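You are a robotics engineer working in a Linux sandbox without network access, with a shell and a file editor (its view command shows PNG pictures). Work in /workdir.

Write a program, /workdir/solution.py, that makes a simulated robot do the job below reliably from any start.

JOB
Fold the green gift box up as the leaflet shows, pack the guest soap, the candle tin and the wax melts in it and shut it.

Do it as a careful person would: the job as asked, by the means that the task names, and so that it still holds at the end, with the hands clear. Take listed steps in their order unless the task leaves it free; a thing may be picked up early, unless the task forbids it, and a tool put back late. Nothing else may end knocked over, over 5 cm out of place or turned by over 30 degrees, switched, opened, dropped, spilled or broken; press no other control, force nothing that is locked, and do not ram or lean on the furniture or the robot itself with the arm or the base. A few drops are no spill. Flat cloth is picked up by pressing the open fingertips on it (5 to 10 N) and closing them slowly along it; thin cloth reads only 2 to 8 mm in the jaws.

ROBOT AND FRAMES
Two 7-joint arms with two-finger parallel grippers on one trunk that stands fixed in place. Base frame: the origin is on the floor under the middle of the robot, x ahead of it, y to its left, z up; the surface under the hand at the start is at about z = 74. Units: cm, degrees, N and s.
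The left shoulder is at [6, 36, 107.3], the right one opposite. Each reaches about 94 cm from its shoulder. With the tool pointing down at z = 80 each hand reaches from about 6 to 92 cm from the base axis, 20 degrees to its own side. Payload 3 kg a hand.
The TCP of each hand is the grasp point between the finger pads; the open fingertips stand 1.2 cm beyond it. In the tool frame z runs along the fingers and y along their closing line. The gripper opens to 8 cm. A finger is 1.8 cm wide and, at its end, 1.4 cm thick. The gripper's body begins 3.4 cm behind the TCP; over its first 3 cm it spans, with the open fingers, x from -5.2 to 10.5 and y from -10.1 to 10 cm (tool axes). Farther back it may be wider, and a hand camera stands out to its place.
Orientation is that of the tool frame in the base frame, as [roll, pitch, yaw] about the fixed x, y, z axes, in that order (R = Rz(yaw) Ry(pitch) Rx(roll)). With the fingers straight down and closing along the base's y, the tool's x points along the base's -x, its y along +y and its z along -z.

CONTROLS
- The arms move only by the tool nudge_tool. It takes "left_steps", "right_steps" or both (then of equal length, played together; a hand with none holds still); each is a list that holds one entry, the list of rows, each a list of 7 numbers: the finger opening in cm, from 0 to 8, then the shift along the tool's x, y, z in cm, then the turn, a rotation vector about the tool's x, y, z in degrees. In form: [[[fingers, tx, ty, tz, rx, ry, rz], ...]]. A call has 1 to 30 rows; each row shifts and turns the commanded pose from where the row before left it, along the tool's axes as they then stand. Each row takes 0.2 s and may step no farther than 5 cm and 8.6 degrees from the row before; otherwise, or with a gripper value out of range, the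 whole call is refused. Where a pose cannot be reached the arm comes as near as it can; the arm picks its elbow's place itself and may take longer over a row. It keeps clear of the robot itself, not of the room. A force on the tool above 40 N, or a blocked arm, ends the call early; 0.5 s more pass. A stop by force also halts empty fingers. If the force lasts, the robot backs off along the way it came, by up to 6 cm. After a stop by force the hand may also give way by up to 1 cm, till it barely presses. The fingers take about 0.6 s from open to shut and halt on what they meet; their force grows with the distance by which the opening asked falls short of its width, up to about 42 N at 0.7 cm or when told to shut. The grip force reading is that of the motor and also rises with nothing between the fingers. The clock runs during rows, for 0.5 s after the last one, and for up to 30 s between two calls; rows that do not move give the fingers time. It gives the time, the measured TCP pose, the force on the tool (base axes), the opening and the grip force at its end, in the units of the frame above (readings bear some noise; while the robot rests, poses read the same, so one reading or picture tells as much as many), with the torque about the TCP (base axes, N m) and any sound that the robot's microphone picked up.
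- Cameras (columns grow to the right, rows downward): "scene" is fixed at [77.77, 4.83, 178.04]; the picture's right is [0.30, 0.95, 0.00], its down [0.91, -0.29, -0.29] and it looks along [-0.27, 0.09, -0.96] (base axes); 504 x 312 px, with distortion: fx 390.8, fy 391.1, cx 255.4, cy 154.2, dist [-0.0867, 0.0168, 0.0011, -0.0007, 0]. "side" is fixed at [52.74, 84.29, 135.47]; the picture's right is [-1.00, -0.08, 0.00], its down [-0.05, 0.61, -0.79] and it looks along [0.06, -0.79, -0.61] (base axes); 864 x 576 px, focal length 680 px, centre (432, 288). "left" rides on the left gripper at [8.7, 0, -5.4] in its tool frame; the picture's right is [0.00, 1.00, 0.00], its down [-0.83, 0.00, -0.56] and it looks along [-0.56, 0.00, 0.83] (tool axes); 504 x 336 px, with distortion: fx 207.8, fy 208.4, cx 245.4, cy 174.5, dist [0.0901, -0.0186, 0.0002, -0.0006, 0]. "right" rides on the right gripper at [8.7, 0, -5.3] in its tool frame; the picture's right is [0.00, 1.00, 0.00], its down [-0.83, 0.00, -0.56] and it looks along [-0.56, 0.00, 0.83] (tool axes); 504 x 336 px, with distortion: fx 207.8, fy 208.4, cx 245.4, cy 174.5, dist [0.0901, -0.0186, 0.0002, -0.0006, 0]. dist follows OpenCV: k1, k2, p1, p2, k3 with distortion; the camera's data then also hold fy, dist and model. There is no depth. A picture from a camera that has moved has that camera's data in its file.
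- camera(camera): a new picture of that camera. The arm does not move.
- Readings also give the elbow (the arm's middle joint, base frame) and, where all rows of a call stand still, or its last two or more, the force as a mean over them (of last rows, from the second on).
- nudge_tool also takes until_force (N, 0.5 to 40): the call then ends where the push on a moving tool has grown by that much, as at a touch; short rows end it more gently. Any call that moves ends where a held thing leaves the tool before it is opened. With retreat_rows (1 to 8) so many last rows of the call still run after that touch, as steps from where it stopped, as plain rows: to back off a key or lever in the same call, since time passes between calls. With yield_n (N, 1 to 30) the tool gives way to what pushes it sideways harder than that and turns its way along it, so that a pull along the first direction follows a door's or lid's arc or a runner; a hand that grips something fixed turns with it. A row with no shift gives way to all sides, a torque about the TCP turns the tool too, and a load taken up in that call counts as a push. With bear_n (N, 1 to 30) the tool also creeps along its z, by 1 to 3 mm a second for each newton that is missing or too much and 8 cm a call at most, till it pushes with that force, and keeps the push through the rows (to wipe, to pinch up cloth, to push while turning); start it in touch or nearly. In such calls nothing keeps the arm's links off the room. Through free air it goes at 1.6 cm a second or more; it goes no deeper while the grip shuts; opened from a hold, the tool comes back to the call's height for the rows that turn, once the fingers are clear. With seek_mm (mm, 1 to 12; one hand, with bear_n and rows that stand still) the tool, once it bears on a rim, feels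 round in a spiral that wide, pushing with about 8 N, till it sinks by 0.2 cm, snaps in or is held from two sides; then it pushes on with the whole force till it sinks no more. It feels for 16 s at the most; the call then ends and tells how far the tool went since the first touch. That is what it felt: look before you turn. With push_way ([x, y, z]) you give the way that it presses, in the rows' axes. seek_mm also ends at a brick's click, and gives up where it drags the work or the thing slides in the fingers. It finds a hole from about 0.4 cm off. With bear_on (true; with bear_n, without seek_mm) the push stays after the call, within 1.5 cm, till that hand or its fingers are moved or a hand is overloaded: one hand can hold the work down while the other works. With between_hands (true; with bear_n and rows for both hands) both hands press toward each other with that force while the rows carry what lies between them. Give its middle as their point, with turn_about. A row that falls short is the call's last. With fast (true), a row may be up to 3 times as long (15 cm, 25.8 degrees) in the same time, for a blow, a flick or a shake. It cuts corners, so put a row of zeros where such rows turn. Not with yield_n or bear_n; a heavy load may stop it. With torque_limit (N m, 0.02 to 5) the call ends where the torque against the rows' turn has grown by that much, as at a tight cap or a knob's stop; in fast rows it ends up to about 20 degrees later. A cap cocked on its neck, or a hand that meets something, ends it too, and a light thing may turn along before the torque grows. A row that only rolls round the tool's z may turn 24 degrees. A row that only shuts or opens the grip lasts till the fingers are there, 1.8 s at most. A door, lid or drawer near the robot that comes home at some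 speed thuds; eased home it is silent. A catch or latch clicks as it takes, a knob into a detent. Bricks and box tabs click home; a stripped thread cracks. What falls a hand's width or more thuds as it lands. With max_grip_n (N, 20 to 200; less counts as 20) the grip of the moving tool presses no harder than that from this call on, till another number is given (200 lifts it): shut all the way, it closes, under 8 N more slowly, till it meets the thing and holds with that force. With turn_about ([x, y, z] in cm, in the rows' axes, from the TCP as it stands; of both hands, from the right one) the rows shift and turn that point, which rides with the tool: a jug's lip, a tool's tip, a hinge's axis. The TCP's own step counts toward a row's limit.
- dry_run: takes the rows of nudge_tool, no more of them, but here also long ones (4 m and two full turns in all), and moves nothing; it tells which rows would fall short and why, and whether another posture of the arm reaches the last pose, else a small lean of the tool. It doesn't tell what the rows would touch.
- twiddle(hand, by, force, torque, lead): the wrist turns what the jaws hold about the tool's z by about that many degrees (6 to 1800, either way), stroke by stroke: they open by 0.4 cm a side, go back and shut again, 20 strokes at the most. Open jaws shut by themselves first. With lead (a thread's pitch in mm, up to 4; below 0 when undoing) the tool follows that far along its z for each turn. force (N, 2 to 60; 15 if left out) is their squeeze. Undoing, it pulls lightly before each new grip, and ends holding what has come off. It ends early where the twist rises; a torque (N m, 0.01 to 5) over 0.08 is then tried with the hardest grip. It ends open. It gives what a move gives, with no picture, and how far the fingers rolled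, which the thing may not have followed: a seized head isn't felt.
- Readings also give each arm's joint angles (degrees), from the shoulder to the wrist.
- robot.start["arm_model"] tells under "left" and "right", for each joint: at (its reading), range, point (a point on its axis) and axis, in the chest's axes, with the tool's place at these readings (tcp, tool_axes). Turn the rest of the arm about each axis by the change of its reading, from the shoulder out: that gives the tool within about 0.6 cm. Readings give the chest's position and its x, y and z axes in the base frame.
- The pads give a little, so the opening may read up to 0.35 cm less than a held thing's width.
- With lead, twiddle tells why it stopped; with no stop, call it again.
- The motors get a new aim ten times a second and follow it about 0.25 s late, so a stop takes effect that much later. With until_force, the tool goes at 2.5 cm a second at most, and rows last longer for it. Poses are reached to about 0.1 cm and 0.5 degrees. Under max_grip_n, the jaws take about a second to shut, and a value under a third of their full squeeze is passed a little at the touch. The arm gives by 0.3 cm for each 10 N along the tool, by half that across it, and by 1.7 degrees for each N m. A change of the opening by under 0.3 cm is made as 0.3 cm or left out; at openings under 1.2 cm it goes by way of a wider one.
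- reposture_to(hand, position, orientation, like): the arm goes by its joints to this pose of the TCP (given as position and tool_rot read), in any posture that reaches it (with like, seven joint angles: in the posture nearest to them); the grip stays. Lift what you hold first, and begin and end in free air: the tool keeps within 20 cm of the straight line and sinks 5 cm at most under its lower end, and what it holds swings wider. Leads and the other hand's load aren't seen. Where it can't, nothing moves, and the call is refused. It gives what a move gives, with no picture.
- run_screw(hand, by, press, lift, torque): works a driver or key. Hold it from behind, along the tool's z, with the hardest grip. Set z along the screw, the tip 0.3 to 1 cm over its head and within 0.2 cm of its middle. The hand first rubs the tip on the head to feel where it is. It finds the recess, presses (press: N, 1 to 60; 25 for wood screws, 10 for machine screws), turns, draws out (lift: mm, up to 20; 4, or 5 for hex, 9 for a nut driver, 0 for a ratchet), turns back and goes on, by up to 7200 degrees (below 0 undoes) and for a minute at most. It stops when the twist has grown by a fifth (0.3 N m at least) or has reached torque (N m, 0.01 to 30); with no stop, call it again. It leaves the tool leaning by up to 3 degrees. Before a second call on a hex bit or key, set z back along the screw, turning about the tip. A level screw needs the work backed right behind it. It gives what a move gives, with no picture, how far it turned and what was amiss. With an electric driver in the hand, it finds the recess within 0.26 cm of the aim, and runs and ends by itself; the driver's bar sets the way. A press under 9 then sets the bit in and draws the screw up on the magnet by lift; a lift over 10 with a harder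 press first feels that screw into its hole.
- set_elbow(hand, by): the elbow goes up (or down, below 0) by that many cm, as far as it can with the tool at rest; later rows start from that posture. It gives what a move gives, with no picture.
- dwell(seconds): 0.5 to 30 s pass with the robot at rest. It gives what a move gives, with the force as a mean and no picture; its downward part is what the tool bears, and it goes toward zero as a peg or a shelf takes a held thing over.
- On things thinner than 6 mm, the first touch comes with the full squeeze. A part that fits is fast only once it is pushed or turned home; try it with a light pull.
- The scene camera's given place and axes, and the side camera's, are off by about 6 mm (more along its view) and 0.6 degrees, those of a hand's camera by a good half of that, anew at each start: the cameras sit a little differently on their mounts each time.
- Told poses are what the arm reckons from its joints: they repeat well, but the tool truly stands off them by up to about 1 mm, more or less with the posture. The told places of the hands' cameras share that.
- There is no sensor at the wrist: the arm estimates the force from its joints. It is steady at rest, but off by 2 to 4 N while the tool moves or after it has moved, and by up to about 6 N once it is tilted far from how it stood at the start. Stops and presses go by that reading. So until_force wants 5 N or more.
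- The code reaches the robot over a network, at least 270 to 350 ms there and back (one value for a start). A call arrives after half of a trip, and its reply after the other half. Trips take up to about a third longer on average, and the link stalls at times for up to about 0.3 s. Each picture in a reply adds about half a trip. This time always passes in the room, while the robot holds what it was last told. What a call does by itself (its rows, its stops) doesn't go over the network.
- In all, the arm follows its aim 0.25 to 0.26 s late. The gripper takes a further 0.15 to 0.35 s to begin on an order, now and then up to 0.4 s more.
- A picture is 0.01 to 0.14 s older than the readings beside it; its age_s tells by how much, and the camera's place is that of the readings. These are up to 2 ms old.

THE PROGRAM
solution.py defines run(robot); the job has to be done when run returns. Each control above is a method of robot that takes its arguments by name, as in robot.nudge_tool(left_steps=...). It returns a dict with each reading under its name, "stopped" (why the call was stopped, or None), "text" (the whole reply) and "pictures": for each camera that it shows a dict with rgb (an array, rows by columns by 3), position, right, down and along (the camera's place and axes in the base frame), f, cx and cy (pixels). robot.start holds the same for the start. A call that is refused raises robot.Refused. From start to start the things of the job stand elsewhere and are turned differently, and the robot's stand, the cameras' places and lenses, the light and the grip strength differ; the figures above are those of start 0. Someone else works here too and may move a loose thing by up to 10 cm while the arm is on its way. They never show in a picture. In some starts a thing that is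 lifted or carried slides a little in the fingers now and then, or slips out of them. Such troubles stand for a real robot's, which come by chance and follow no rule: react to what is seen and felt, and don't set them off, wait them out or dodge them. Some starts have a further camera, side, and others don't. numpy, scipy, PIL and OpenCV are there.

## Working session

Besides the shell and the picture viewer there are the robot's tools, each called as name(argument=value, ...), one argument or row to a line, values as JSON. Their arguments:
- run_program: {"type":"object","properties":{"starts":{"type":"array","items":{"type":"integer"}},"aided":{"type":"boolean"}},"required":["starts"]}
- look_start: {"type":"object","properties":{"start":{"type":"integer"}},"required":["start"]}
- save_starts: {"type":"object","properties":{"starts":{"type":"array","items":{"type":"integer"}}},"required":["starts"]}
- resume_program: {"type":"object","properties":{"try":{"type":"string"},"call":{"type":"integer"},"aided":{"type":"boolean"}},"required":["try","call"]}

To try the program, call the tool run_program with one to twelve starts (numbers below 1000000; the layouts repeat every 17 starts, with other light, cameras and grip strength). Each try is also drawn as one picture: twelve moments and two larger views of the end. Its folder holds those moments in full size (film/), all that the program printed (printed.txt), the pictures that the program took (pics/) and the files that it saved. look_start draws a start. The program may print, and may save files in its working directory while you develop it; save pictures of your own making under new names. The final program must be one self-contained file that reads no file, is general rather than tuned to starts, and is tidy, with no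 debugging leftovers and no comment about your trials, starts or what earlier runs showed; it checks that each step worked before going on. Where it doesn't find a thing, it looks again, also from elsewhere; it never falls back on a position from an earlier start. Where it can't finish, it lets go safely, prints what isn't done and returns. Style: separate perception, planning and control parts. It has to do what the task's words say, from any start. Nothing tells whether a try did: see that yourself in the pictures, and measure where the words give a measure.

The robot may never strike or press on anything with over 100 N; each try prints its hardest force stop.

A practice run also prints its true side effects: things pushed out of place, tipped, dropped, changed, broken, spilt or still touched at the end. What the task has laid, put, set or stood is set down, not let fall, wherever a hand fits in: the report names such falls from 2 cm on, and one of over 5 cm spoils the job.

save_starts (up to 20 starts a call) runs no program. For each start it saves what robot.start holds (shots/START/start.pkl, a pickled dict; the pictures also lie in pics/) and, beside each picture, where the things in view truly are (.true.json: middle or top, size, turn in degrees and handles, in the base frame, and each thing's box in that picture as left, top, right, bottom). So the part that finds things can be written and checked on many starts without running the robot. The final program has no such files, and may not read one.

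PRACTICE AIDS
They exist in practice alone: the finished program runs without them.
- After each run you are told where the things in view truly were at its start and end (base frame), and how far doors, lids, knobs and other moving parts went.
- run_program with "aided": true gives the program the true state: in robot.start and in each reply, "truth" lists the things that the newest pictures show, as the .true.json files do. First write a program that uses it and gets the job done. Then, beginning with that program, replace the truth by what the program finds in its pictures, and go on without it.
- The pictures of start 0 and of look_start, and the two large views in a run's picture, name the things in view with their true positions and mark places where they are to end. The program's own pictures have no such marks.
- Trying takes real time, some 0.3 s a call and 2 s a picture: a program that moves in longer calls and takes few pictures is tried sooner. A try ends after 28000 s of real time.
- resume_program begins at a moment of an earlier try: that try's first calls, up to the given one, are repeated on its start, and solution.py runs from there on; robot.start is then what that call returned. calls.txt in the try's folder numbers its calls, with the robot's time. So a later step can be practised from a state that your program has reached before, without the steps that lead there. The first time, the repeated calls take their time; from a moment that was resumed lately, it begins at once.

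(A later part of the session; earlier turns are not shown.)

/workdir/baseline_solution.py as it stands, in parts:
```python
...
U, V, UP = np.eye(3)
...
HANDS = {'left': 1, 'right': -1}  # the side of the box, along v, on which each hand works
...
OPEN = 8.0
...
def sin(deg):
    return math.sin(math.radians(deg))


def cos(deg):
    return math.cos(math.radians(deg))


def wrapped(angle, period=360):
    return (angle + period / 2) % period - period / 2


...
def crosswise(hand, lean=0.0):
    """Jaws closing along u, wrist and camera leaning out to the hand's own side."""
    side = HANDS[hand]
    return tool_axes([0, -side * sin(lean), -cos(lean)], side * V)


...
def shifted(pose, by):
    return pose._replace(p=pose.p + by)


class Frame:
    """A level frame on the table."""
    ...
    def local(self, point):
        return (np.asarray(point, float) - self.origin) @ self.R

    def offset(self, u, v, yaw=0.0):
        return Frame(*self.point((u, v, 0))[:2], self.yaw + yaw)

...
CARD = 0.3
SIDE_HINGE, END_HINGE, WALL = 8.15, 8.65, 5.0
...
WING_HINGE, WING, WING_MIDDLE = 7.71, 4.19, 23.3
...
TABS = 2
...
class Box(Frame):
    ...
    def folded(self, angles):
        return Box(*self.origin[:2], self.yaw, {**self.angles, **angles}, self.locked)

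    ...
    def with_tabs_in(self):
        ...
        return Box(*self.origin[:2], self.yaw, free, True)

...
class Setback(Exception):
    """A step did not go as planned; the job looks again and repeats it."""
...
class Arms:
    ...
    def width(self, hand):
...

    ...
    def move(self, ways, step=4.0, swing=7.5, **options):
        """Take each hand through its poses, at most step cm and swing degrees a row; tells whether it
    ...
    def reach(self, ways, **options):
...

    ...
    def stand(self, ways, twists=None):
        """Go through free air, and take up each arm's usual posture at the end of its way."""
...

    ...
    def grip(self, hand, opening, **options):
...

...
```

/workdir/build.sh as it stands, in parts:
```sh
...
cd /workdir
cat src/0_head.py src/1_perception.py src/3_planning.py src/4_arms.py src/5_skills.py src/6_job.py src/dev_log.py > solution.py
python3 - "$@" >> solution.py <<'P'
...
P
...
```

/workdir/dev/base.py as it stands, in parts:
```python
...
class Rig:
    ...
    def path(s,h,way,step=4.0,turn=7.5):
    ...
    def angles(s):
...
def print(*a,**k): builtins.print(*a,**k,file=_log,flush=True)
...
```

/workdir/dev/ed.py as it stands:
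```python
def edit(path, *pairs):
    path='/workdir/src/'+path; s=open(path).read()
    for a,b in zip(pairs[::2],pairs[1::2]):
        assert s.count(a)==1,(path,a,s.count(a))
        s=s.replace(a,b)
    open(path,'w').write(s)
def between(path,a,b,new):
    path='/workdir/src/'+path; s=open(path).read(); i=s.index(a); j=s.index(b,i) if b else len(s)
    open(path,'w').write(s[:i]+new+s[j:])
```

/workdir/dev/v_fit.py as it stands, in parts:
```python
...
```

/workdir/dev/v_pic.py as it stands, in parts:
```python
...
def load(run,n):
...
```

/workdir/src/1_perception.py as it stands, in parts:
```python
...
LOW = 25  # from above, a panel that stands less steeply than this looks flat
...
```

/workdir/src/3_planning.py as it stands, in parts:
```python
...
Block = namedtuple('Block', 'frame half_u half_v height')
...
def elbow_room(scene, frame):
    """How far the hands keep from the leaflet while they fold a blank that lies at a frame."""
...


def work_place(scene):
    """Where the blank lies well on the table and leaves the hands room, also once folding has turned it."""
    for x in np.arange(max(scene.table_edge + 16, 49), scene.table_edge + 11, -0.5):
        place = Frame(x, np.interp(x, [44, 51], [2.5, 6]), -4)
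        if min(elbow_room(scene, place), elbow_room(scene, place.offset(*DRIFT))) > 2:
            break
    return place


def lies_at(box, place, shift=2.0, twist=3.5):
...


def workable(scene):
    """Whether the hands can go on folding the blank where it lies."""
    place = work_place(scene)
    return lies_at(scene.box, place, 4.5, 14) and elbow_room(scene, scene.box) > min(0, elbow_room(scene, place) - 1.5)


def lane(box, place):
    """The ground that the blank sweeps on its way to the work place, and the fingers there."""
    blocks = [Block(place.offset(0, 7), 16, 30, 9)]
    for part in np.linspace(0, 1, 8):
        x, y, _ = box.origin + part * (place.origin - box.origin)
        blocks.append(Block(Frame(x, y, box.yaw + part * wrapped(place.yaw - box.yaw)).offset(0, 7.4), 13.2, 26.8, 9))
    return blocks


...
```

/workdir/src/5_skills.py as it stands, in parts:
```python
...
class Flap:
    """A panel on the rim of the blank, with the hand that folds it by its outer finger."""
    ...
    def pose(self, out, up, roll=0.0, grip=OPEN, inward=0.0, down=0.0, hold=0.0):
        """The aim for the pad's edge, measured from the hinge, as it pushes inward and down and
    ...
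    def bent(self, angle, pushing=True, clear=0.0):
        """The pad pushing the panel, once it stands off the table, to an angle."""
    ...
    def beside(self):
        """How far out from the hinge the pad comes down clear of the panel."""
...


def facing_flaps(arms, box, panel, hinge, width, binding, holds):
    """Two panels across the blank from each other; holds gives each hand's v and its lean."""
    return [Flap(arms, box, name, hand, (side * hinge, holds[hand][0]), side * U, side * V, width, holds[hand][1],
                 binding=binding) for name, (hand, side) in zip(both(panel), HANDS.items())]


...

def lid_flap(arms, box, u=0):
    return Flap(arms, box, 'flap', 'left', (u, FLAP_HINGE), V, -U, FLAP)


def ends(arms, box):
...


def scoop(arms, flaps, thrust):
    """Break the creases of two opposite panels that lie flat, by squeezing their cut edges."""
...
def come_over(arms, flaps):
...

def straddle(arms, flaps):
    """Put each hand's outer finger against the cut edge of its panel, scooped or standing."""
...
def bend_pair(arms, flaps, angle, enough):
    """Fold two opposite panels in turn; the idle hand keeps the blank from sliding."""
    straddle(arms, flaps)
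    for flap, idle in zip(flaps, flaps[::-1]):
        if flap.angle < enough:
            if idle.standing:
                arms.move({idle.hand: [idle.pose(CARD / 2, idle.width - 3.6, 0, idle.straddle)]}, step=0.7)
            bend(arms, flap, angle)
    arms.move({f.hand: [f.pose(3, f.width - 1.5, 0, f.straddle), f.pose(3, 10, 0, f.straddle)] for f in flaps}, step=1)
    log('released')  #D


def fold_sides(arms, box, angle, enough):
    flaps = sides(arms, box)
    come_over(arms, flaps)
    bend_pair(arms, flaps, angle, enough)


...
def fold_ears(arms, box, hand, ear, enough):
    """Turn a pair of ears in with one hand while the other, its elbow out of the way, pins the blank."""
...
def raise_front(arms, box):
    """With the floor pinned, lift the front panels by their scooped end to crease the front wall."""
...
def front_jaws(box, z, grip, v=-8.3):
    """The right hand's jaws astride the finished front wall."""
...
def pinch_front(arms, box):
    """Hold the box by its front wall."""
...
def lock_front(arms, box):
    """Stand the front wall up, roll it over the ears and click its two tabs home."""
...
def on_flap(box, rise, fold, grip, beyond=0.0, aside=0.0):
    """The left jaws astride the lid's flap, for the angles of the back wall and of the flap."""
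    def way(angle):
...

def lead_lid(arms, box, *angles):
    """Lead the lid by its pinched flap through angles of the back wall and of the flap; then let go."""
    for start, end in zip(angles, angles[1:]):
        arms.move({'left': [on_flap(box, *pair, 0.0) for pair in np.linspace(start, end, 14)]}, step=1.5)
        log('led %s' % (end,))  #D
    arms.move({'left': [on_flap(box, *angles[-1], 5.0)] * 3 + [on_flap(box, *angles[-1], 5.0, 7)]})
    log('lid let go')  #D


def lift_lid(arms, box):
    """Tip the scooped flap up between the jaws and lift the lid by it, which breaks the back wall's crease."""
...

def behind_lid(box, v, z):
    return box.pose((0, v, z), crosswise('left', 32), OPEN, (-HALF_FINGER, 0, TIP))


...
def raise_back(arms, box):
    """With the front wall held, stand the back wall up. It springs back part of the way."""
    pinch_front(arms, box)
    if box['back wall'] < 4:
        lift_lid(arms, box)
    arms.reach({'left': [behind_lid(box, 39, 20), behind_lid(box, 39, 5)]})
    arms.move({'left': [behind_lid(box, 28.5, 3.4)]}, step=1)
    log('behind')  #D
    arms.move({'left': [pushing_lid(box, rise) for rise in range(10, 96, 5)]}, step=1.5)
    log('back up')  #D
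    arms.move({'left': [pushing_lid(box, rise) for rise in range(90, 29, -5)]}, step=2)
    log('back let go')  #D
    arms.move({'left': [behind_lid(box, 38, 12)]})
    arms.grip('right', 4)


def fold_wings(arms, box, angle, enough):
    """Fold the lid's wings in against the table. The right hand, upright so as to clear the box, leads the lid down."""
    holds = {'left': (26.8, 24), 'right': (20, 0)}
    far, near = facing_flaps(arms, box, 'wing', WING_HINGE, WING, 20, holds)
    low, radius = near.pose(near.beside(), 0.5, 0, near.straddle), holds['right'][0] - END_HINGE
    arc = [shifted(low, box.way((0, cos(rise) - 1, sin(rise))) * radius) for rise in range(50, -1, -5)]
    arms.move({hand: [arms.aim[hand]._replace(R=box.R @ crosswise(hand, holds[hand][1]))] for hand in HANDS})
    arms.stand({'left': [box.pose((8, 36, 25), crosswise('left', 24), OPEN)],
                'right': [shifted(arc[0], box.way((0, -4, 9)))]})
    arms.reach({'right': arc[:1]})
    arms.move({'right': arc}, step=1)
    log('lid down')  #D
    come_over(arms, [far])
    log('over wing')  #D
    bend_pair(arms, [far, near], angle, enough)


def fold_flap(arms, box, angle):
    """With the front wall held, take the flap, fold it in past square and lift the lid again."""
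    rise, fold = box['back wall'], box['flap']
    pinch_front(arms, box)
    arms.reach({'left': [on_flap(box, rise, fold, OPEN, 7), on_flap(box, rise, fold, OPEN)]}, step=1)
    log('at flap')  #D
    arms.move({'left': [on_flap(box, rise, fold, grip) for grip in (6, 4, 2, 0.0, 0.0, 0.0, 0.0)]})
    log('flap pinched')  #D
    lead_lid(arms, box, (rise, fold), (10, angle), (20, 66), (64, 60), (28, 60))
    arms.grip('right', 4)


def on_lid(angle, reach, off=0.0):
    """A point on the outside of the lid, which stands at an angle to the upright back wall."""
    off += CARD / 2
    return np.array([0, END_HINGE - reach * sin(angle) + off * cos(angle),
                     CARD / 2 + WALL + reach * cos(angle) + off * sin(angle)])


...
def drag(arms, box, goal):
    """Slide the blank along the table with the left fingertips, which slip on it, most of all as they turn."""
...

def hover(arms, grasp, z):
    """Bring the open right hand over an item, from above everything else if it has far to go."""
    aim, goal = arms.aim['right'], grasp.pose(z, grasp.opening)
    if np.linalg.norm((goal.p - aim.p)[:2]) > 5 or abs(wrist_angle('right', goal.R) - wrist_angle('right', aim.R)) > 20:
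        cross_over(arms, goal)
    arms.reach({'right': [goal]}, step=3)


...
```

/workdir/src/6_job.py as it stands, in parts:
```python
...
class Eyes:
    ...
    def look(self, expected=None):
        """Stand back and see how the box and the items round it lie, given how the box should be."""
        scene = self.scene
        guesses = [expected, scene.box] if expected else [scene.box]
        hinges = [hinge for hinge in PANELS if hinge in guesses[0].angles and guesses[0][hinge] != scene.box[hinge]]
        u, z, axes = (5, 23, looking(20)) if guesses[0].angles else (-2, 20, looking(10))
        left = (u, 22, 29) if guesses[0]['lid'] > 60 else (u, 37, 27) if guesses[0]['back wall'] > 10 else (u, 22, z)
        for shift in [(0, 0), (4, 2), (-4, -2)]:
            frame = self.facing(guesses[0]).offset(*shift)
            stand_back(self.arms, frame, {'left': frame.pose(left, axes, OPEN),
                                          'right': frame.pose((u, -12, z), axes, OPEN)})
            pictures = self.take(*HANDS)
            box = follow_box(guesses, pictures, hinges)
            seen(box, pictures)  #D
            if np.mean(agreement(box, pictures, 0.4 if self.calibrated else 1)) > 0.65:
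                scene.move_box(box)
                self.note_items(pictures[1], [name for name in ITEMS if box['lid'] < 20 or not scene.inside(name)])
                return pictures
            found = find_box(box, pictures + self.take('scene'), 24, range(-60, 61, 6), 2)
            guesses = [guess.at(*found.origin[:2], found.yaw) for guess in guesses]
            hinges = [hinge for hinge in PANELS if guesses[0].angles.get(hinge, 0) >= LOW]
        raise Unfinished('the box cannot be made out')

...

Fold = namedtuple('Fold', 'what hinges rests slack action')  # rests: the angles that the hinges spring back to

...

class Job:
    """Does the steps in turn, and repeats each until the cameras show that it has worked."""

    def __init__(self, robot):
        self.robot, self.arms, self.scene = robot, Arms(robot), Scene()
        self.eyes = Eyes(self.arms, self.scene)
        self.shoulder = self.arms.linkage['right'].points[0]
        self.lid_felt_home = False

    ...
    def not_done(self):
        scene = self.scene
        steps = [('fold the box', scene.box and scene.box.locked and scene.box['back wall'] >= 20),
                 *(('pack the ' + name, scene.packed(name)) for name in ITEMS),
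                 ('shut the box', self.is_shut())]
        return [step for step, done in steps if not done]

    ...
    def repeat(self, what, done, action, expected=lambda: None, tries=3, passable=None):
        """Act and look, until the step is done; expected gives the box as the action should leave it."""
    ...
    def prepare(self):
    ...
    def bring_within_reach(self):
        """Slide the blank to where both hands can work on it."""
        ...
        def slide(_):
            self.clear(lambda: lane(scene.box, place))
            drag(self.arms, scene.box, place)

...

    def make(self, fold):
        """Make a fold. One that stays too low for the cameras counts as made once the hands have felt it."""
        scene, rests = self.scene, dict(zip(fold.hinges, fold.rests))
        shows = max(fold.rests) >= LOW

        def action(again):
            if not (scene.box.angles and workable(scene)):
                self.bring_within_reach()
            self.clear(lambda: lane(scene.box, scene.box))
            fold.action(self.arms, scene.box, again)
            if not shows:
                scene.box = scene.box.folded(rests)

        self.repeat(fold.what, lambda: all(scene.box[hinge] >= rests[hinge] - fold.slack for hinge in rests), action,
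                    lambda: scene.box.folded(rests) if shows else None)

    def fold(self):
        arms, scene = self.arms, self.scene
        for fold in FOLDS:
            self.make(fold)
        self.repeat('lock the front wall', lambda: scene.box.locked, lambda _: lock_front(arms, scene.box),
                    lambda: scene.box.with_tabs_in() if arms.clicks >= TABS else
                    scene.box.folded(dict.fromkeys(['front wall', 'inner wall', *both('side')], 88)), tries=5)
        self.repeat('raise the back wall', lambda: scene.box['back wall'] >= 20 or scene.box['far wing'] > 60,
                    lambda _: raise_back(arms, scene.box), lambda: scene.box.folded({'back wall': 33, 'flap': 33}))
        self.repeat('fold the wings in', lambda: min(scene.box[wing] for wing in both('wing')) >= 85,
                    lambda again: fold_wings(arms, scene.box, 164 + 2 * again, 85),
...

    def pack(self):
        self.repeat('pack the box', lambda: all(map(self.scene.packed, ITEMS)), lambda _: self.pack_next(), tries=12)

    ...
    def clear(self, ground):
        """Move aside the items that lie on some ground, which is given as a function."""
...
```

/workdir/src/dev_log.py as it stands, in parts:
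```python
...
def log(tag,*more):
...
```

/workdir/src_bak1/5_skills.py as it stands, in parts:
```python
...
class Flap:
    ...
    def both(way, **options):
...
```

```bash
cd /workdir && cat src/1_perception.py
```

```text
# ---------------------------------------------------------------------------------------------
# Perception: pictures
# ---------------------------------------------------------------------------------------------

class Picture:
    """A camera's picture, balanced so that the table is grey, with the camera's geometry."""

    def __init__(self, camera, data, mount=np.zeros(6)):
        self.camera, self.data = camera, data
        self.remount(mount)
        rgb = cv2.GaussianBlur(np.asarray(data['rgb'], np.float32), (0, 0), 0.8)
        if camera in HANDS:
            rgb = rgb[:int(0.72 * len(rgb))]  # the fingers fill the rest
        light = rgb.sum(axis=2)
        rgb *= 180 / np.median(rgb[light >= np.percentile(light, 70)], axis=0)
        r, g, b = cv2.split(np.log(rgb + 8))
        self.red, self.yellow = r - g, g - b
        self.warmth = np.maximum(r - b, -0.04)
        self.green = np.clip((g - r - 0.05) / 0.12, 0, 1)
        self.contrast = rgb[..., 1] - 1.3 * rgb[..., 0]

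    def remount(self, mount):
        """Correct the camera's given place by a shift and a turn, both in its own axes."""
        axes = np.array([self.data['right'], self.data['down'], self.data['along']], float)
        self.position = np.array(self.data['position']) + mount[:3] @ axes
        self.axes = cv2.Rodrigues(np.radians(mount[3:]))[0] @ axes

    def project(self, points):
        data = self.data
        x, y, z = np.moveaxis((points - self.position) @ self.axes.T, -1, 0)
        z = np.maximum(z, np.hypot(x, y) / 2 + 1e-6)
        x, y = x / z, y / z
        k1, k2, p1, p2, k3 = data.get('dist', np.zeros(5))
        r2 = x * x + y * y
        gain = 1 + r2 * (k1 + r2 * (k2 + r2 * k3))
        x, y = x * gain + 2 * p1 * x * y + p2 * (r2 + 2 * x * x), y * gain + p1 * (r2 + 2 * y * y) + 2 * p2 * x * y
        return np.stack([data['cx'] + data['f'] * x, data['cy'] + data.get('fy', data['f']) * y], axis=-1) - 0.5

    def read(self, layer, points):
        """A layer's values at a table of points; nan where they are out of view."""
        pixels = self.project(points).astype(np.float32)
        return cv2.remap(layer, pixels, None, cv2.INTER_LINEAR, borderValue=math.nan)


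def level_grid(xs, ys, z):
    return np.stack(np.broadcast_arrays(xs[:, None], ys[None, :], z), axis=-1)


def search(template, pictures, around, span, turns, step):
    """The frame near another at which a template of green and plain points fits the pictures best."""
    shifts = level_grid(*[np.arange(-span, span + step / 2, step)] * 2, 0.0).reshape(-1, 1, 3)
    best = (-math.inf, around)
    for by in turns:
        frame, score = Frame(*around.origin[:2], around.yaw + by), 0
        for picture in pictures:
            green, plain = template(frame, picture)
            score += (np.nansum(picture.read(picture.green, green + shifts), axis=1)
                      - np.nansum(picture.read(picture.green, plain + shifts), axis=1))
        top = np.argmax(score)
        if score[top] > best[0]:
            best = (score[top], Frame(*(frame.origin + shifts[top, 0])[:2], frame.yaw))
    return best


# ---------------------------------------------------------------------------------------------
# Perception: the box
# ---------------------------------------------------------------------------------------------

class Outline:
    """Points along the rims of the box's panels, and which of them a camera sees as green edges."""

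    def __init__(self, spacing):
        self.bounds, rims = [], []
        for index, panel in enumerate(PANELS.values()):
            sides = np.roll(panel.corners, -1, axis=0) - panel.corners
            normals = unit(np.cross(sides, UP))
            normals *= np.sign(normals[0] @ (panel.corners[0] - panel.corners.mean(axis=0)))
            self.bounds.append((normals, np.sum(normals * panel.corners, axis=1)))
            for corner, side, normal in zip(panel.corners, sides, normals):
                count = round(np.linalg.norm(side) / spacing)
                rims += [(index, corner + side * (k + 0.5) / count, normal) for k in range(count)]
        self.panel, self.point, self.normal = map(np.array, zip(*rims))
        beyond = self.point + 0.1 * self.normal
        self.cut = ~np.any([np.all(beyond @ normals.T < limits, axis=1) for normals, limits in self.bounds], axis=0)

    def depth(self, placements, eye, points):
        """How far before each point the line of sight meets the box; -inf where it misses."""
        nearest = np.full(len(points), -np.inf)
        for (R, t), (normals, limits) in zip(placements, self.bounds):
            start, sight = (eye - t) @ R, (points - eye) @ R
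            part = (math.copysign(CARD / 2, start[2]) - start[2]) / (sight[:, 2] + 1e-9)
            hit = (part > 0) & np.all((start + part[:, None] * sight) @ normals.T < limits + 0.05, axis=1)
            nearest[hit] = np.maximum(nearest, (1 - part) * np.linalg.norm(sight, axis=1))[hit]
        return nearest

    @staticmethod
    def placed(placements, panel, points):
        R, t = map(np.array, zip(*placements))
        return np.einsum('nij,nj->ni', R[panel], points) + t[panel]

    def edges(self, box, picture):
        """Edges in sight: their panels, places on the blank, places in the room and ways out."""
        placements, eye = box.placements(), picture.position
        R = np.array([R for R, _ in placements])[self.panel]
        face, normal = R[:, :, 2], np.einsum('nij,nj->ni', R, self.normal)
        sight = unit(self.placed(placements, self.panel, self.point) - eye)
        facing = -np.sum(face * sight, axis=1)
        flat = self.point + np.outer(np.sign(facing), CARD / 2 * UP)
        points = self.placed(placements, self.panel, flat)
        out = unit(np.cross(np.cross(face, normal), sight))
        out *= np.sign(np.sum(out * normal, axis=1))[:, None]
        inside, outside = np.split(self.depth(placements, eye, np.r_[points - 0.2 * out, points + 0.5 * out]), 2)
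        bare = self.cut & (np.sum(normal * sight, axis=1) < -0.5) & (outside < 0)
        seen = (inside > -np.inf) & (inside < 1) & (abs(facing) > 0.1) & (bare | (outside == -np.inf))
        return self.panel[seen], flat[seen], points[seen], out[seen]


FINE, COARSE = Outline(0.7), Outline(2.0)
LOW = 25  # from above, a panel that stands less steeply than this looks flat


def edge_offsets(picture, points, out, reach):
    """How far from each point the green ends: nan out of view, inf where it doesn't within reach."""
    step = 0.08
    along = step * np.arange(-round(reach / step) - 3, round(reach / step) + 4)
    line = points[:, None] + along[:, None] * out[:, None]
    contrast, green = picture.read(picture.contrast, line), picture.read(picture.green, line)
    drop = (contrast[:, :-2] - contrast[:, 2:])[:, 2:-2] * (green[:, :-6] > 0.5)
    drop *= 1 - 0.4 * (along[3:-3] / reach) ** 2
    peak = np.argmax(np.nan_to_num(drop), axis=1)
    near = abs(np.arange(drop.shape[1]) - peak[:, None]) <= 2
    weights = near * np.maximum(drop - 0.5 * drop.max(axis=1, keepdims=True), 1e-6)
    offsets = weights @ along[3:-3] / weights.sum(axis=1)
    found = (drop.max(axis=1) > 7) & (peak > 0) & (peak < drop.shape[1] - 1)
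    return np.where(np.isnan(contrast).any(axis=1), np.nan, np.where(found, offsets, np.inf))


def agreement(box, pictures, reach=0.4):
    """For each edge point in view, from 1 where the picture bears it out to 0 where it doesn't."""
    offsets = np.concatenate([edge_offsets(p, *FINE.edges(box, p)[2:], reach) for p in pictures])
    return 1 / (1 + (offsets[~np.isnan(offsets)] / reach) ** 2)


def support(box, pictures):
    return np.sum(agreement(box, pictures) - 0.35)


def find_box(box, pictures, span, turns, step):
    """The box, folded as it is, wherever it best fits the pictures."""

    def template(frame, picture):
        _, _, points, out = COARSE.edges(box.at(*frame.origin[:2], frame.yaw), picture)
        return points - step * out, points + step * out

    _, frame = search(template, pictures, box, span, turns, step)
    return box.at(*frame.origin[:2], frame.yaw)


def scan_hinge(box, pictures, hinge, likely):
    """The box with one hinge at the angle that the pictures bear out best; in doubt, near a likely one."""
    return max((box.folded({hinge: angle}) for angle in range(0, 105, 4)),
               key=lambda option: support(option, pictures) - 0.1 * abs(option[hinge] - likely))


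def fit_box(box, pictures, reaches, mounts=None):
    """Fit the box's place and hinges to the green edges; given mounts, fit the cameras' too."""
    hinges, cameras = [hinge for hinge, angle in box.angles.items() if angle >= LOW], list(mounts or ())
    guess = np.concatenate([box.origin[:2], [box.yaw], [box[hinge] for hinge in hinges], *(mounts[c] for c in cameras)])
    doubt = np.concatenate([[9, 9, 30], np.full(len(hinges), 4), np.full(6 * len(cameras), 0.15)])

    def unpack(values):
        for camera, mount in zip(cameras, values[3 + len(hinges):].reshape(-1, 6)):
            mounts[camera] = mount
            for picture in pictures:
                if picture.camera == camera:
                    picture.remount(mount)
        return box.at(*values[:3]).folded(dict(zip(hinges, values[3:])))

    def misses(values):
        placements = unpack(values).placements()
        return np.concatenate([(values - guess) / doubt] + [
            np.sum((picture.project(FINE.placed(placements, panel, flat)) - target) * across, axis=1)
            for picture, panel, flat, target, across in matches])

    values = guess
    for reach in reaches:
        box, matches = unpack(values), []
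        for picture in pictures:
            panel, flat, points, out = FINE.edges(box, picture)
            offsets = edge_offsets(picture, points, out, reach)
            found = np.isfinite(offsets)
            panel, flat, points, out = panel[found], flat[found], points[found], out[found]
            target = picture.project(points + offsets[found, None] * out)
            across = unit(picture.project(points + 0.1 * out) - picture.project(points))
            matches.append((picture, panel, flat, target, across))
        values = least_squares(misses, values, loss='soft_l1', f_scale=2 * reach, x_scale=doubt, max_nfev=6).x
    return unpack(values)


def follow_box(guesses, pictures, hinges):
    """The box that the pictures show, given guesses at it and the hinges that may have moved."""
    options = []
    for guess in guesses:
        box = fit_box(find_box(guess, pictures, 12, range(-20, 21, 5), 1.5), pictures, (1.5, 0.8))
        for hinge in hinges:
            box = scan_hinge(box, pictures, hinge, guess[hinge])
        options.append(fit_box(box, pictures, (0.6, 0.3)))
        if np.mean(agreement(options[-1], pictures)) > 0.88:
            break
    return max(options, key=lambda option: support(option, pictures))


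# ---------------------------------------------------------------------------------------------
# Perception: the table, the leaflet and the items
# ---------------------------------------------------------------------------------------------

def find_table_edge(pictures, box):
    """The x of the table's near edge, where the yellower floor begins; None if it doesn't show."""
    xs = np.arange(box.origin[0] - 40, box.origin[0], 0.5)
    grid, steps = level_grid(xs, np.arange(-40.0, 50), TABLE), 0
    for picture in pictures:
        yellow = np.where(picture.read(picture.green, grid) > 0, np.nan, picture.read(picture.yellow, grid))
        steps += np.nansum(np.clip(yellow[:-3] - yellow[3:] - 0.02, 0, 0.06) * (yellow[3:] < 0.06), axis=1)
    return xs[np.argmax(steps)] + 0.75 if steps.max() > 0.8 else None


def find_leaflet(pictures, box):
    """The middle of the leaflet's lower edge, u pointing behind it; None if it doesn't show."""
    drawings = [(v, up, 1.3) for v in (-15, -5, 5, 15) for up in (14.3, 23)] + [(v, 5, 2.4) for v in (-10, 10)]
    patch = [(across, up) for across in (-1, 0, 1) for up in (-1, 0, 1)]
    green = [(v + a * size, up + b * size) for v, up, size in drawings for a, b in patch]
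    plain = [(v + 5 * a, up + 4.4 * b) for v, up, _ in drawings for a, b in patch if a or b]
    sheet = np.array([V, U * sin(LEAFLET_LEAN) + UP * cos(LEAFLET_LEAN)])

    def template(frame, _):
        return frame.point(green @ sheet), frame.point(plain @ sheet)

    _, frame = search(template, pictures, Frame(box.origin[0] + 30, box.origin[1] + 10, 0), 27, range(-40, 41, 5), 1.5)
    score, frame = search(template, pictures, frame, 2, range(-5, 6), 0.5)
    return frame if score > 25 else None


Sighting = namedtuple('Sighting', 'score name frame')


def warm_spots(picture, table_edge):
    """The places on the table that are warmer in colour than the ground round them."""
    grid = level_grid(*(middle + np.arange(-45, 45, 0.5) for middle in picture.position[:2]), TABLE + 1.5)
    warmth = picture.read(picture.warmth, grid)
    usable = ~np.isnan(warmth) & (grid[..., 0] > table_edge + 1)
    warmth = np.where(usable, np.minimum(warmth, 0.3), 0)
    near, round_about = (cv2.GaussianBlur(warmth, (0, 0), blur) / (cv2.GaussianBlur(usable * 1.0, (0, 0), blur) + 1e-6)
                         for blur in (3.5, 8))
    rise = (near - round_about) * ndimage.binary_erosion(usable, iterations=2)
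    peaks = (rise == ndimage.maximum_filter(rise, 9)) & (rise > 0.015)
    return [Frame(x, y, 0) for x, y, _ in grid[peaks][np.argsort(-rise[peaks])[:10]]]


def find_items(picture, table_edge, box, known):
    """Where a hand's picture shows each item; it takes less to confirm a known place than to find a new one."""
    spots = warm_spots(picture, table_edge) + list(known.values())
    if box.locked:
        spots += [box.offset(u, v) for u in (-4, 0, 4) for v in (-4, 0, 4)]

    def sighting(name, spot):
        score, frame = fit_item(picture, name, spot, box.floor_under(spot))
        away = frame.distance(known[name]) if name in known else 5
        if away < 1.5:
            return Sighting(score + 0.2, name, frame if score > 0.66 else known[name])
        return Sighting(score - 0.15 * (away > 13), name, frame)

    sightings = [max((sighting(name, spot) for name in ITEMS), key=lambda s: s.score) for spot in spots]
    return {name: frame for score, name, frame in sorted(sightings, key=lambda s: s.score) if score > 0.66}


def fit_item(picture, name, frame, floor):
    """How well, and where near a frame, an item's outline follows a step from its warm colour to the ground's."""
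    kind = ITEMS[name]
    for span, step, turns in ((2.4, 0.4, range(0, 180, 10)), (0.4, 0.1, range(-6, 7, 2))):
        shifts = level_grid(*[np.arange(-span, span + step / 2, step)] * 2, floor).reshape(-1, 1, 3)
        options = []
        for by in [0] if kind.round else turns:
            turned = frame.offset(0, 0, by)
            rim, out = turned.point(rim_of(kind)), turned.way(rim_normals(kind))
            rim[:, 2] += kind.height * (np.sum((picture.position - rim) * out, axis=1) < 0)
            across = (0.15 + step / 2) * out
            inside, outside = (picture.read(picture.warmth, rim + way * across + shifts) for way in (-1, 1))
            clear = ~(outside > 0.45)  # of the other items
            steps = np.nan_to_num(inside - outside) * clear
            scores = np.tanh(steps / kind.contrast).sum(axis=1) / np.maximum(clear.sum(axis=1), 0.75 * len(rim))
            merits = scores + np.minimum(steps, 0.3).mean(axis=1)
            best = np.argmax(merits)
            options.append((merits[best], scores[best], by, shifts[best, 0]))
        _, score, by, shift = max(options, key=lambda option: option[0])
        frame = Frame(*(frame.origin + shift)[:2], frame.yaw + by)
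    top = frame.point([part * rim_of(kind) + (floor + kind.height) * UP for part in (0.3, 0.5, 0.7)])
    red = np.mean(np.nan_to_num(picture.read(picture.red, top)))
    return score * ((red > 0.25) == kind.red), frame


def in_view(picture, name, frame):
    return not np.isnan(picture.read(picture.red, frame.point([rim_of(ITEMS[name], 1.5) + UP]))).any()
```

```bash
cd /workdir && ls dev v | tr '\n' ' '; ls runs/104_start13/pic*.pkl | tail -8; ls -t dev/*.py | head -8
```

```text
dev: P.py S.py base.py chroma.py clear.py comp.py e1.py e10.py e11.py e12.py e13.py e14.py e15.py e16.py e17.py e2.py e3.py e4.py e5.py e6.py e7.py e8.py e9.py ed.py guard.py guard2.py iksim.py itemmos.py kin.py kinsim.py lay.pkl lay.py leaf.py lint.py load.py mos.py orth17.py pack.py sk.py t_box.py t_col.py t_ear.py t_ear2.py t_ear3.py t_false.py t_items.py t_lay.py t_near.py t_place.py t_place2.py t_plan.py t_post.py t_start.py t_tin.py t_tw.py v_fit.py v_items.py v_pic.py v_shut.py x_click.py x_dry.py x_ear.py x_front.py x_roll.py  v: a.png allscene.png b.png c.png d.png ortho.png runs/104_start13/pic57.pkl
runs/104_start13/pic6.pkl
runs/104_start13/pic68.pkl
runs/104_start13/pic69.pkl
runs/104_start13/pic8.pkl
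runs/104_start13/pic9.pkl
runs/104_start13/pic91.pkl
runs/104_start13/pic92.pkl
dev/x_dry.py
dev/lint.py
dev/x_roll.py
dev/x_front.py
dev/t_place2.py
dev/v_shut.py
dev/x_ear.py
dev/t_ear3.py
```

```bash
cd /workdir && cat dev/v_shut.py dev/load.py dev/S.py | head -70; grep -n "SEEN" runs/104_start13/log.txt | tail -4 | cut -c1-220; sed -n '/== raise the back/,/== fold the wings/p' runs/104_start13/log.txt | grep -oE "^[a-z ]+|(BW|F|L)=[0-9]+" | tr '\n' ' '
```

```text
from v_fit import *
ps,T=pair('095_start5',419); T=Box(*T.origin[:2],T.yaw,T.angles,True)
T=T.with_tabs_in().folded({'back wall':87.5,'lid':93.6,'flap':86,'far wing':90,'near wing':90,'far back ear':89.5,'near back ear':89.5})
print(T.angles, np.mean(agreement(T,ps)))
mosaic([draw(T,p) for p in ps],1)
import sys,time
exec(open('/workdir/solution.py').read().replace("open('log.txt','w')","sys.stdout"))
from P import *
exec(''.join(open('/workdir/src/%s.py'%f).read() for f in ('3_planning','4_arms','5_skills','6_job')))
def log(*a): pass
123:SEEN 0.93 [44.67  3.64] 0.4 LOCKED BW=31 FBE=90 Fw=18 F=159 NBE=89 Nw=18 err [-0.03  0.14] 0.4 F=125 #262
135:SEEN 0.81 [46.34  4.36] 4.5 LOCKED BW=20 FBE=88 Fw=85 F=46 NBE=88 Nw=56 err [0.04 0.06] 0.5 Fw=-5 F=12 #286
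146:SEEN 0.66 [48.36  5.61] 2.6 LOCKED BW=20 FBE=87 Fw=81 F=52 NBE=86 Nw=104 err [0.06 0.01] 0.6 Fw=-9 F=18 Nw=56 #303
163:SEEN 0.85 [50.9   5.66] 8.2 LOCKED BW=20 FBE=88 Fw=85 F=47 NBE=87 Nw=51 err [0.   0.06] 0.2 Fw=-5 F=13 #322
front pinched l flap tipped l F=63 L=1 flap pinched l F=65 led  F=42 L=16 led  F=38 L=4 lid let go l F=34 L=2 behind l F=34 L=2 back up l F=34 L=16 back let go l F=54 L=8 BW=31 F=159 F=125 
```

```bash
cd /workdir && cp -r src src_bak3 && python3 - <<'E'
import sys; sys.path.insert(0,'dev')
from ed import *
between('5_skills.py','def facing_flaps(','def lid_flap(','''def facing_flaps(arms, box, panel, hinge, width, binding, middle):
    """Two panels across the blank from each other, for hands that work back to back."""
    return [Flap(arms, box, name, hand, (side * hinge, middle + 2.3 * side), side * U, side * V, width, 24, 1, binding)
            for name, (hand, side) in zip(both(panel), HANDS.items())]


def wings(arms, box, middle=WING_MIDDLE):
    return facing_flaps(arms, box, 'wing', WING_HINGE, WING, 20, middle)


def sides(arms, box):
    return facing_flaps(arms, box, 'side', SIDE_HINGE, WALL, 55, -2)


def back_to_back(arms, box, v, z, twists=None):
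    """Bring the hands over the blank, their jaws across it and their wrists leaning apart."""
    arms.move({hand: [arms.aim[hand]._replace(R=box.R @ crosswise(hand, 24))] for hand in HANDS})
    arms.stand({hand: [box.pose((8 * side, v + 7 * side, z), crosswise(hand, 24), OPEN)]
                for hand, side in HANDS.items()}, twists)


def over_wings(arms, box):
    back_to_back(arms, box, WING_MIDDLE, 15)
    return wings(arms, box)


def over_sides(arms, box):
    back_to_back(arms, box, -2, 15, {'left': 60, 'right': 5})
    return sides(arms, box)


''')
edit('5_skills.py',
"""    arms.move({f.hand: [f.pose(3, f.width - 1.5, 0, f.straddle), f.pose(3, 10, 0, f.straddle)] for f in flaps}, step=1)
""","""    arms.move({f.hand: [f.pose(3, f.width - 1.5, 0, f.straddle)] for f in flaps}, step=1)
""",
"""    flaps = sides(arms, box)
    come_over(arms, flaps)
    bend_pair(arms, flaps, angle, enough)
""","""    flaps = over_sides(arms, box)
    come_over(arms, flaps)
    bend_pair(arms, flaps, angle, enough)
    arms.move({f.hand: [f.pose(3, 10, 0, f.straddle)] for f in flaps}, step=1)
""")
between('5_skills.py','def lead_lid(','def behind_lid(','''def pinch_flap(arms, box):
    """Take the flap in the left jaws, first tipping it up between them if the lid lies on the table;
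    returns the angles of the back wall and of the flap."""
    rise, fold = box['back wall'], box['flap']
    if rise < 6:
        rise, fold, flap = 0, 66, lid_flap(arms, box, 2)
        come_over(arms, [flap])
        straddle(arms, [flap])
        arms.move({'left': [flap.bent(angle) for angle in np.linspace(flap.start(), fold + 2, 11)]}, step=1)
        log('flap tipped')  #D
        shutting = [on_flap(box, rise, fold, grip, aside=(grip - CARD) / 2) for grip in (flap.straddle, 4.3, 3.3, 2.3, 1.3)]
    else:
        arms.reach({'left': [on_flap(box, rise, fold, OPEN, 7), on_flap(box, rise, fold, OPEN)]}, step=1)
        log('at flap')  #D
        shutting = [on_flap(box, rise, fold, grip) for grip in (5, 2)]
    arms.move({'left': [pose for pose in shutting for _ in range(2)] + [on_flap(box, rise, fold, 0.0)] * 4}, step=1)
    log('flap pinched')  #D
    return rise, fold


def lead_lid(arms, box, *angles):
    """Lead the lid by its flap through angles of the back wall and of the flap; then let go."""
    for start, end in zip((pinch_flap(arms, box), *angles), angles):
        arms.move({'left': [on_flap(box, *pair, 0.0) for pair in np.linspace(start, end, 14)]}, step=1.5)
        log('led %s %.2f' % (end, arms.width('left')))  #D
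        if arms.width('left') < CARD / 2:
            raise Setback('the flap is not in the jaws')
    arms.move({'left': [on_flap(box, *angles[-1], 5.0)] * 3 + [on_flap(box, *angles[-1], 5.0, 7)]})
    log('lid let go')  #D


''')
edit('5_skills.py',"""    if box['back wall'] < 4:
        lift_lid(arms, box)
""","""    if box['back wall'] < 18:
        lead_lid(arms, box, (66, 45), (26, 38))
""")
between('5_skills.py','def fold_wings(','def on_lid(','''def fold_wings(arms, box, angle, enough):
    """Fold the lid's wings in against the table. The right hand leads the springy lid down and up again."""
    far, near = wings(arms, box, 25.3)
    radius = box.local(near.hinge)[1] - END_HINGE

    def arc(out, up):
        low = near.pose(out, up, 0, near.straddle)
        return [shifted(low, radius * box.way((0, cos(rise) - 1, sin(rise)))) for rise in range(0, 56, 5)]

    *down, top = arc(near.beside(), 0.5)
    back_to_back(arms, box, 24, 25)
    arms.reach({'right': [shifted(top, 6 * UP), top]})
    arms.move({'right': down[::-1]}, step=1)
    log('lid down')  #D
    come_over(arms, [far])
    log('over wing')  #D
    bend_pair(arms, [far, near], angle, enough)
    arms.move({'left': [far.pose(3, up, 0, far.straddle) for up in (6, 23)]}, step=2)
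    log('left off')  #D
    arms.move({'right': arc(3, WING - 1.5)}, step=1)
    log('lid up')  #D


def fold_flap(arms, box, angle):
    """With the front wall held, fold the flap in past square and lift the lid again."""
    pinch_front(arms, box)
    lead_lid(arms, box, (10, angle), (20, 66), (64, 60), (28, 60))
    arms.grip('right', 4)


''')
edit('5_skills.py','''def hover(arms''','''def shift_box(arms, box, goal):
    """Slide the box along the table by its finished front wall."""
    pinch_front(arms, box)
    arms.reach({'right': [front_jaws(goal, 1.3, 0.0)]}, step=0.6, swing=1.5)
    arms.grip('right', 4)
    log('shifted')  #D


def hover(arms''')

edit('3_planning.py','''    """Where the blank lies well on the table and leaves the hands room, also once folding has turned it."""
''','''    """Where the blank lies well on the table and leaves the hands room, also once folding has turned it.
    With its front folded up, it can lie further to the right, so that the right hand reaches the lid."""
    ys = (2.5, 6, 6, 1 if scene.box.locked else 6)
''',"np.interp(x, [44, 51], [2.5, 6])","np.interp(x, (44, 51, 55, 63), ys)",
"""    place = work_place(scene)
    return lies_at(scene.box, place, 4.5, 14) and elbow_room(scene, scene.box) > min(0, elbow_room(scene, place) - 1.5)
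""","""    box, place = scene.box, work_place(scene)
    return (lies_at(box, place, 2.5 if box.locked else 4.5, 14)
            and elbow_room(scene, box) > min(0, elbow_room(scene, place) - 1.5))
""",
"""    blocks = [Block(place.offset(0, 7), 16, 30, 9)]
""","""    middle, half = (12.6, 21.6) if box.locked else (7.4, 26.8)
    blocks = [Block(place.offset(0, middle - 0.4), 16, half + 3.2, 9)]
""","""        blocks.append(Block(Frame(x, y, box.yaw + part * wrapped(place.yaw - box.yaw)).offset(0, 7.4), 13.2, 26.8, 9))
""","""        passing = Frame(x, y, box.yaw + part * wrapped(place.yaw - box.yaw))
        blocks.append(Block(passing.offset(0, middle), 13.2, half, 9))
""")

edit('1_perception.py','''LOW = 25  # from above, a panel that stands less steeply than this looks flat
''','''

def shows(hinge, angle):
    """Whether the cameras can judge a hinge: from above, a low panel looks flat, and the flap hides against the lid."""
    return angle >= 25 and hinge != 'flap'
''',"if angle >= LOW], list","if shows(hinge, angle)], list")
between('6_job.py',"Fold = namedtuple(","class Job:",'''Fold = namedtuple('Fold', 'what rests slack action')  # rests: the angles that the hinges spring back to


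def pair(panel, angle):
    return dict.fromkeys(both(panel), angle)


BEFORE_LOCKING = [
    Fold('break the creases of the wings', pair('wing', 18), 1,
         lambda arms, box, again: scoop(arms, over_wings(arms, box), 24 + 2 * again)),
    Fold('break the creases of the sides', pair('side', 18), 1,
         lambda arms, box, again: scoop(arms, over_sides(arms, box), 24 + 2 * again)),
    Fold('stand the sides up', pair('side', 78), 10,
         lambda arms, box, again: fold_sides(arms, box, 148 + 2 * again, 68)),
    Fold('turn the back ears in', pair('back ear', 88), 16,
         lambda arms, box, again: fold_ears(arms, box, 'left', 'back ear', 72)),
    Fold('turn the front ears in', pair('front ear', 88), 16,
         lambda arms, box, again: fold_ears(arms, box, 'right', 'front ear', 72)),
    Fold('break the creases of the flap and the inner wall', {'flap': 19, 'inner wall': 9}, 1,
         lambda arms, box, again: scoop(arms, ends(arms, box), 24 + 2 * again)),
    Fold('crease the front wall', {'front wall': 39}, 19,
         lambda arms, box, again: raise_front(arms, box))]

AFTER_LOCKING = [
    Fold('raise the back wall', {'back wall': 32, 'flap': 35}, 12,
         lambda arms, box, again: raise_back(arms, box)),
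    Fold('fold the wings in', pair('wing', 90), 5,
         lambda arms, box, again: fold_wings(arms, box, 164 + 2 * again, 85)),
    Fold('fold the flap in', {'flap': 60}, 1,
         lambda arms, box, again: fold_flap(arms, box, 120))]


''')
between('6_job.py',"    def make(self, fold):","    def pack(self):",'''    def make(self, fold):
        """Make a fold. A hinge that the cameras cannot judge counts as folded once the hands have felt it."""
        scene, rests = self.scene, fold.rests
        seen = {hinge: angle for hinge, angle in rests.items() if shows(hinge, angle)}

        def action(again):
            if not (scene.box.angles and workable(scene)):
                self.bring_within_reach()
            self.clear(lambda: lane(scene.box, scene.box))
            fold.action(self.arms, scene.box, again)
            scene.box = scene.box.folded({hinge: angle for hinge, angle in rests.items() if hinge not in seen})

        self.repeat(fold.what, lambda: all(scene.box[hinge] >= rests[hinge] - fold.slack for hinge in rests), action,
                    lambda: scene.box.folded(seen) if seen else None)

    def fold(self):
        arms, scene = self.arms, self.scene
        for fold in BEFORE_LOCKING:
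            self.make(fold)
        self.repeat('lock the front wall', lambda: scene.box.locked, lambda _: lock_front(arms, scene.box),
                    lambda: scene.box.with_tabs_in() if arms.clicks >= TABS else
                    scene.box.folded({'front wall': 88, 'inner wall': 88, **pair('side', 88)}), tries=5)
        for fold in AFTER_LOCKING:
            self.make(fold)

''')
edit('6_job.py',"            drag(self.arms, scene.box, place)","            (shift_box if scene.box.locked else drag)(self.arms, scene.box, place)",
"if guesses[0].angles.get(hinge, 0) >= LOW]","if shows(hinge, guesses[0].angles.get(hinge, 0))]",
"scene.box and scene.box.locked and scene.box['back wall'] >= 20)","scene.box and scene.box.locked and scene.box['flap'] >= 60)")
E
grep -n "LOW" src/*.py; sed -i 's/\bseen = {hinge/shown = {hinge/; s/if hinge not in seen})/if hinge not in shown})/; s/scene.box.folded(seen) if seen else None/scene.box.folded(shown) if shown else None/' src/6_job.py; sed -i 's/for pair in np.linspace(start, end, 14)/for at in np.linspace(start, end, 14)/; s/on_flap(box, \*pair, 0.0)/on_flap(box, *at, 0.0)/' src/5_skills.py
cat > dev/x_nopack.py <<'E'

def _do(self):
    self.prepare(); self.fold()
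Job.do = _do
E
python3 - <<'E'
import pickle
for r,n in (('104_start3',223),('104_start13',238)):
    print(pickle.load(open('/workdir/runs/%s/state%d.pkl'%(r,n),'rb'))['box'])
E
sh build.sh 104_start3:223 104_start13:238 dev/x_nopack.py
```

```text
(58.11950912876356, 6.13842823033839, -0.20927672222550944, {'far wing': 18.0, 'near wing': 18.0, 'far back ear': 85.5030939775704, 'near back ear': 86.14350427544332, 'flap': 19.0}, True)
(44.66872791304274, 3.5637058188370516, 0.017621200259684586, {'far wing': 18.0, 'near wing': 18.0, 'far back ear': 88.44710244579747, 'near back ear': 88.18098459355637, 'flap': 19.0}, True)
```

resume_program(
  try="104_start3",
  call=223,
  aided=true,
)

```text
start 3: the program ran to its end; ended at 648 s after 72 calls; force stops 0; side effects: none; picture: runs/107_start3/film.png
truly, at the start (base frame, cm): green gift box middle [65.1, 7.7, 74.1], turned -12.0 degrees; guest soap middle [53.3, -17.6, 75.1], turned -57.0 degrees; green gift box inside top [65.1, 7.8, 74.3], turned -12.0 degrees; candle tin middle [53.4, -33.8, 75.1], turned 172.0 degrees; wax melts middle [63.9, -21.4, 75.0], turned -1.0 degrees; green gift box left back ear middle [57.1, 20.8, 74.1], turned to 0.0 degrees (shut 90.0, open 0.0); green gift box left side middle [54.7, 9.9, 74.1], turned to -0.0 degrees (shut 90.0, open 0.0); green gift box back wall middle [67.5, 18.6, 74.1], turned to -0.0 degrees (shut 90.0, open 0.0); green gift box left lid wing middle [60.4, 31.4, 74.1], turned to 0.0 degrees (shut 90.0, open 0.0); green gift box lid middle [69.8, 29.0, 74.1], turned to 0.0 degrees (shut 90.0, open 0.0); green gift box left front ear middle [52.3, -1.1, 74.1], turned to -0.0 degrees (shut 90.0, open 0.0); green gift box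 right back ear middle [77.9, 16.3, 74.1], turned to 0.0 degrees (shut 90.0, open 0.0); green gift box front wall middle [62.7, -3.3, 74.1], turned to -0.0 degrees (shut 90.0, open 0.0); green gift box right side middle [75.5, 5.4, 74.1], turned to -0.0 degrees (shut 90.0, open 0.0); green gift box inner wall middle [61.5, -8.8, 74.1], turned to 0.0 degrees (shut 90.0, open 0.0); green gift box wall top middle [62.1, -6.0, 74.1], turned to -0.0 degrees (shut 90.0, open 0.0)
truly, at the end (base frame, cm): green gift box middle [56.3, 5.4, 74.1], turned -4.0 degrees; guest soap middle [48.4, -24.0, 75.1], turned -56.0 degrees; green gift box inside top [56.3, 5.6, 74.3], turned -4.0 degrees; candle tin middle [53.4, -33.8, 75.1], turned 172.0 degrees; wax melts middle [63.9, -21.4, 75.0], turned -1.0 degrees; green gift box wall top middle [55.7, -2.9, 79.2], turned to 87.5 degrees (shut 90.0, open 0.0); green gift box lid flap middle [58.3, 33.9, 84.6], turned to 59.7 degrees (shut 90.0, open 0.0); green gift box right front ear middle [60.9, -3.2, 76.7], turned to 89.6 degrees (shut 90.0, open 0.0); green gift box front wall middle [55.7, -3.2, 76.7], turned to 89.4 degrees (shut 90.0, open 0.0); green gift box inner wall middle [55.7, -2.5, 76.7], turned to 91.6 degrees (shut 90.0, open 0.0); green gift box left front ear middle [50.5, -2.5, 76.7], turned to 89.6 degrees (shut 90.0, open 0.0); green gift box right side middle [64.5, 4.9, 76.7], turned to 89.2 degrees (shut 90.0, open 0.0); green gift box right lid wing middle [65.4, 25.1, 81.3], turned to 90.0 degrees (shut 90.0, open 0.0); green gift box left side middle [48.1, 6.0, 76.7], turned to 89.2 degrees (shut 90.0, open 0.0); green gift box lid middle [57.8, 26.1, 79.4], turned to -0.7 degrees (shut 90.0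, open 0.0); green gift box right back ear middle [62.3, 13.5, 76.7], turned to 88.2 degrees (shut 90.0, open 0.0)
truly, parts that move: green gift box left back ear turns from 90 (shut) to 0 (open) degrees: 0 at the start, -8.9 to 171 on the way, 87.1 at the end; green gift box left side turns from 90 (shut) to 0 (open) degrees: -0 at the start, -0 to 141.3 on the way, 89.2 at the end; green gift box back wall turns from 90 (shut) to 0 (open) degrees: -0 at the start, -0.7 to 31.6 on the way, 26.3 at the end; green gift box left lid wing turns from 90 (shut) to 0 (open) degrees: 0 at the start, 0 to 163.1 on the way, 89.7 at the end; green gift box lid turns from 90 (shut) to 0 (open) degrees: 0 at the start, -1.7 to 10.6 on the way, -0.7 at the end; green gift box left front ear turns from 90 (shut) to 0 (open) degrees: -0 at the start, -8.8 to 167 on the way, 89.6 at the end; green gift box right back ear turns from 90 (shut) to 0 (open) degrees: 0 at the start, -17.1 to 166.9 on the way, 88.2 at the end; green gift box front wall turns from 90 (shut) to 0 (open) degrees: -0 at the start, -0.1 to 90.8 on the way, 89.4 at the end
The box is folded, packed and shut.
```

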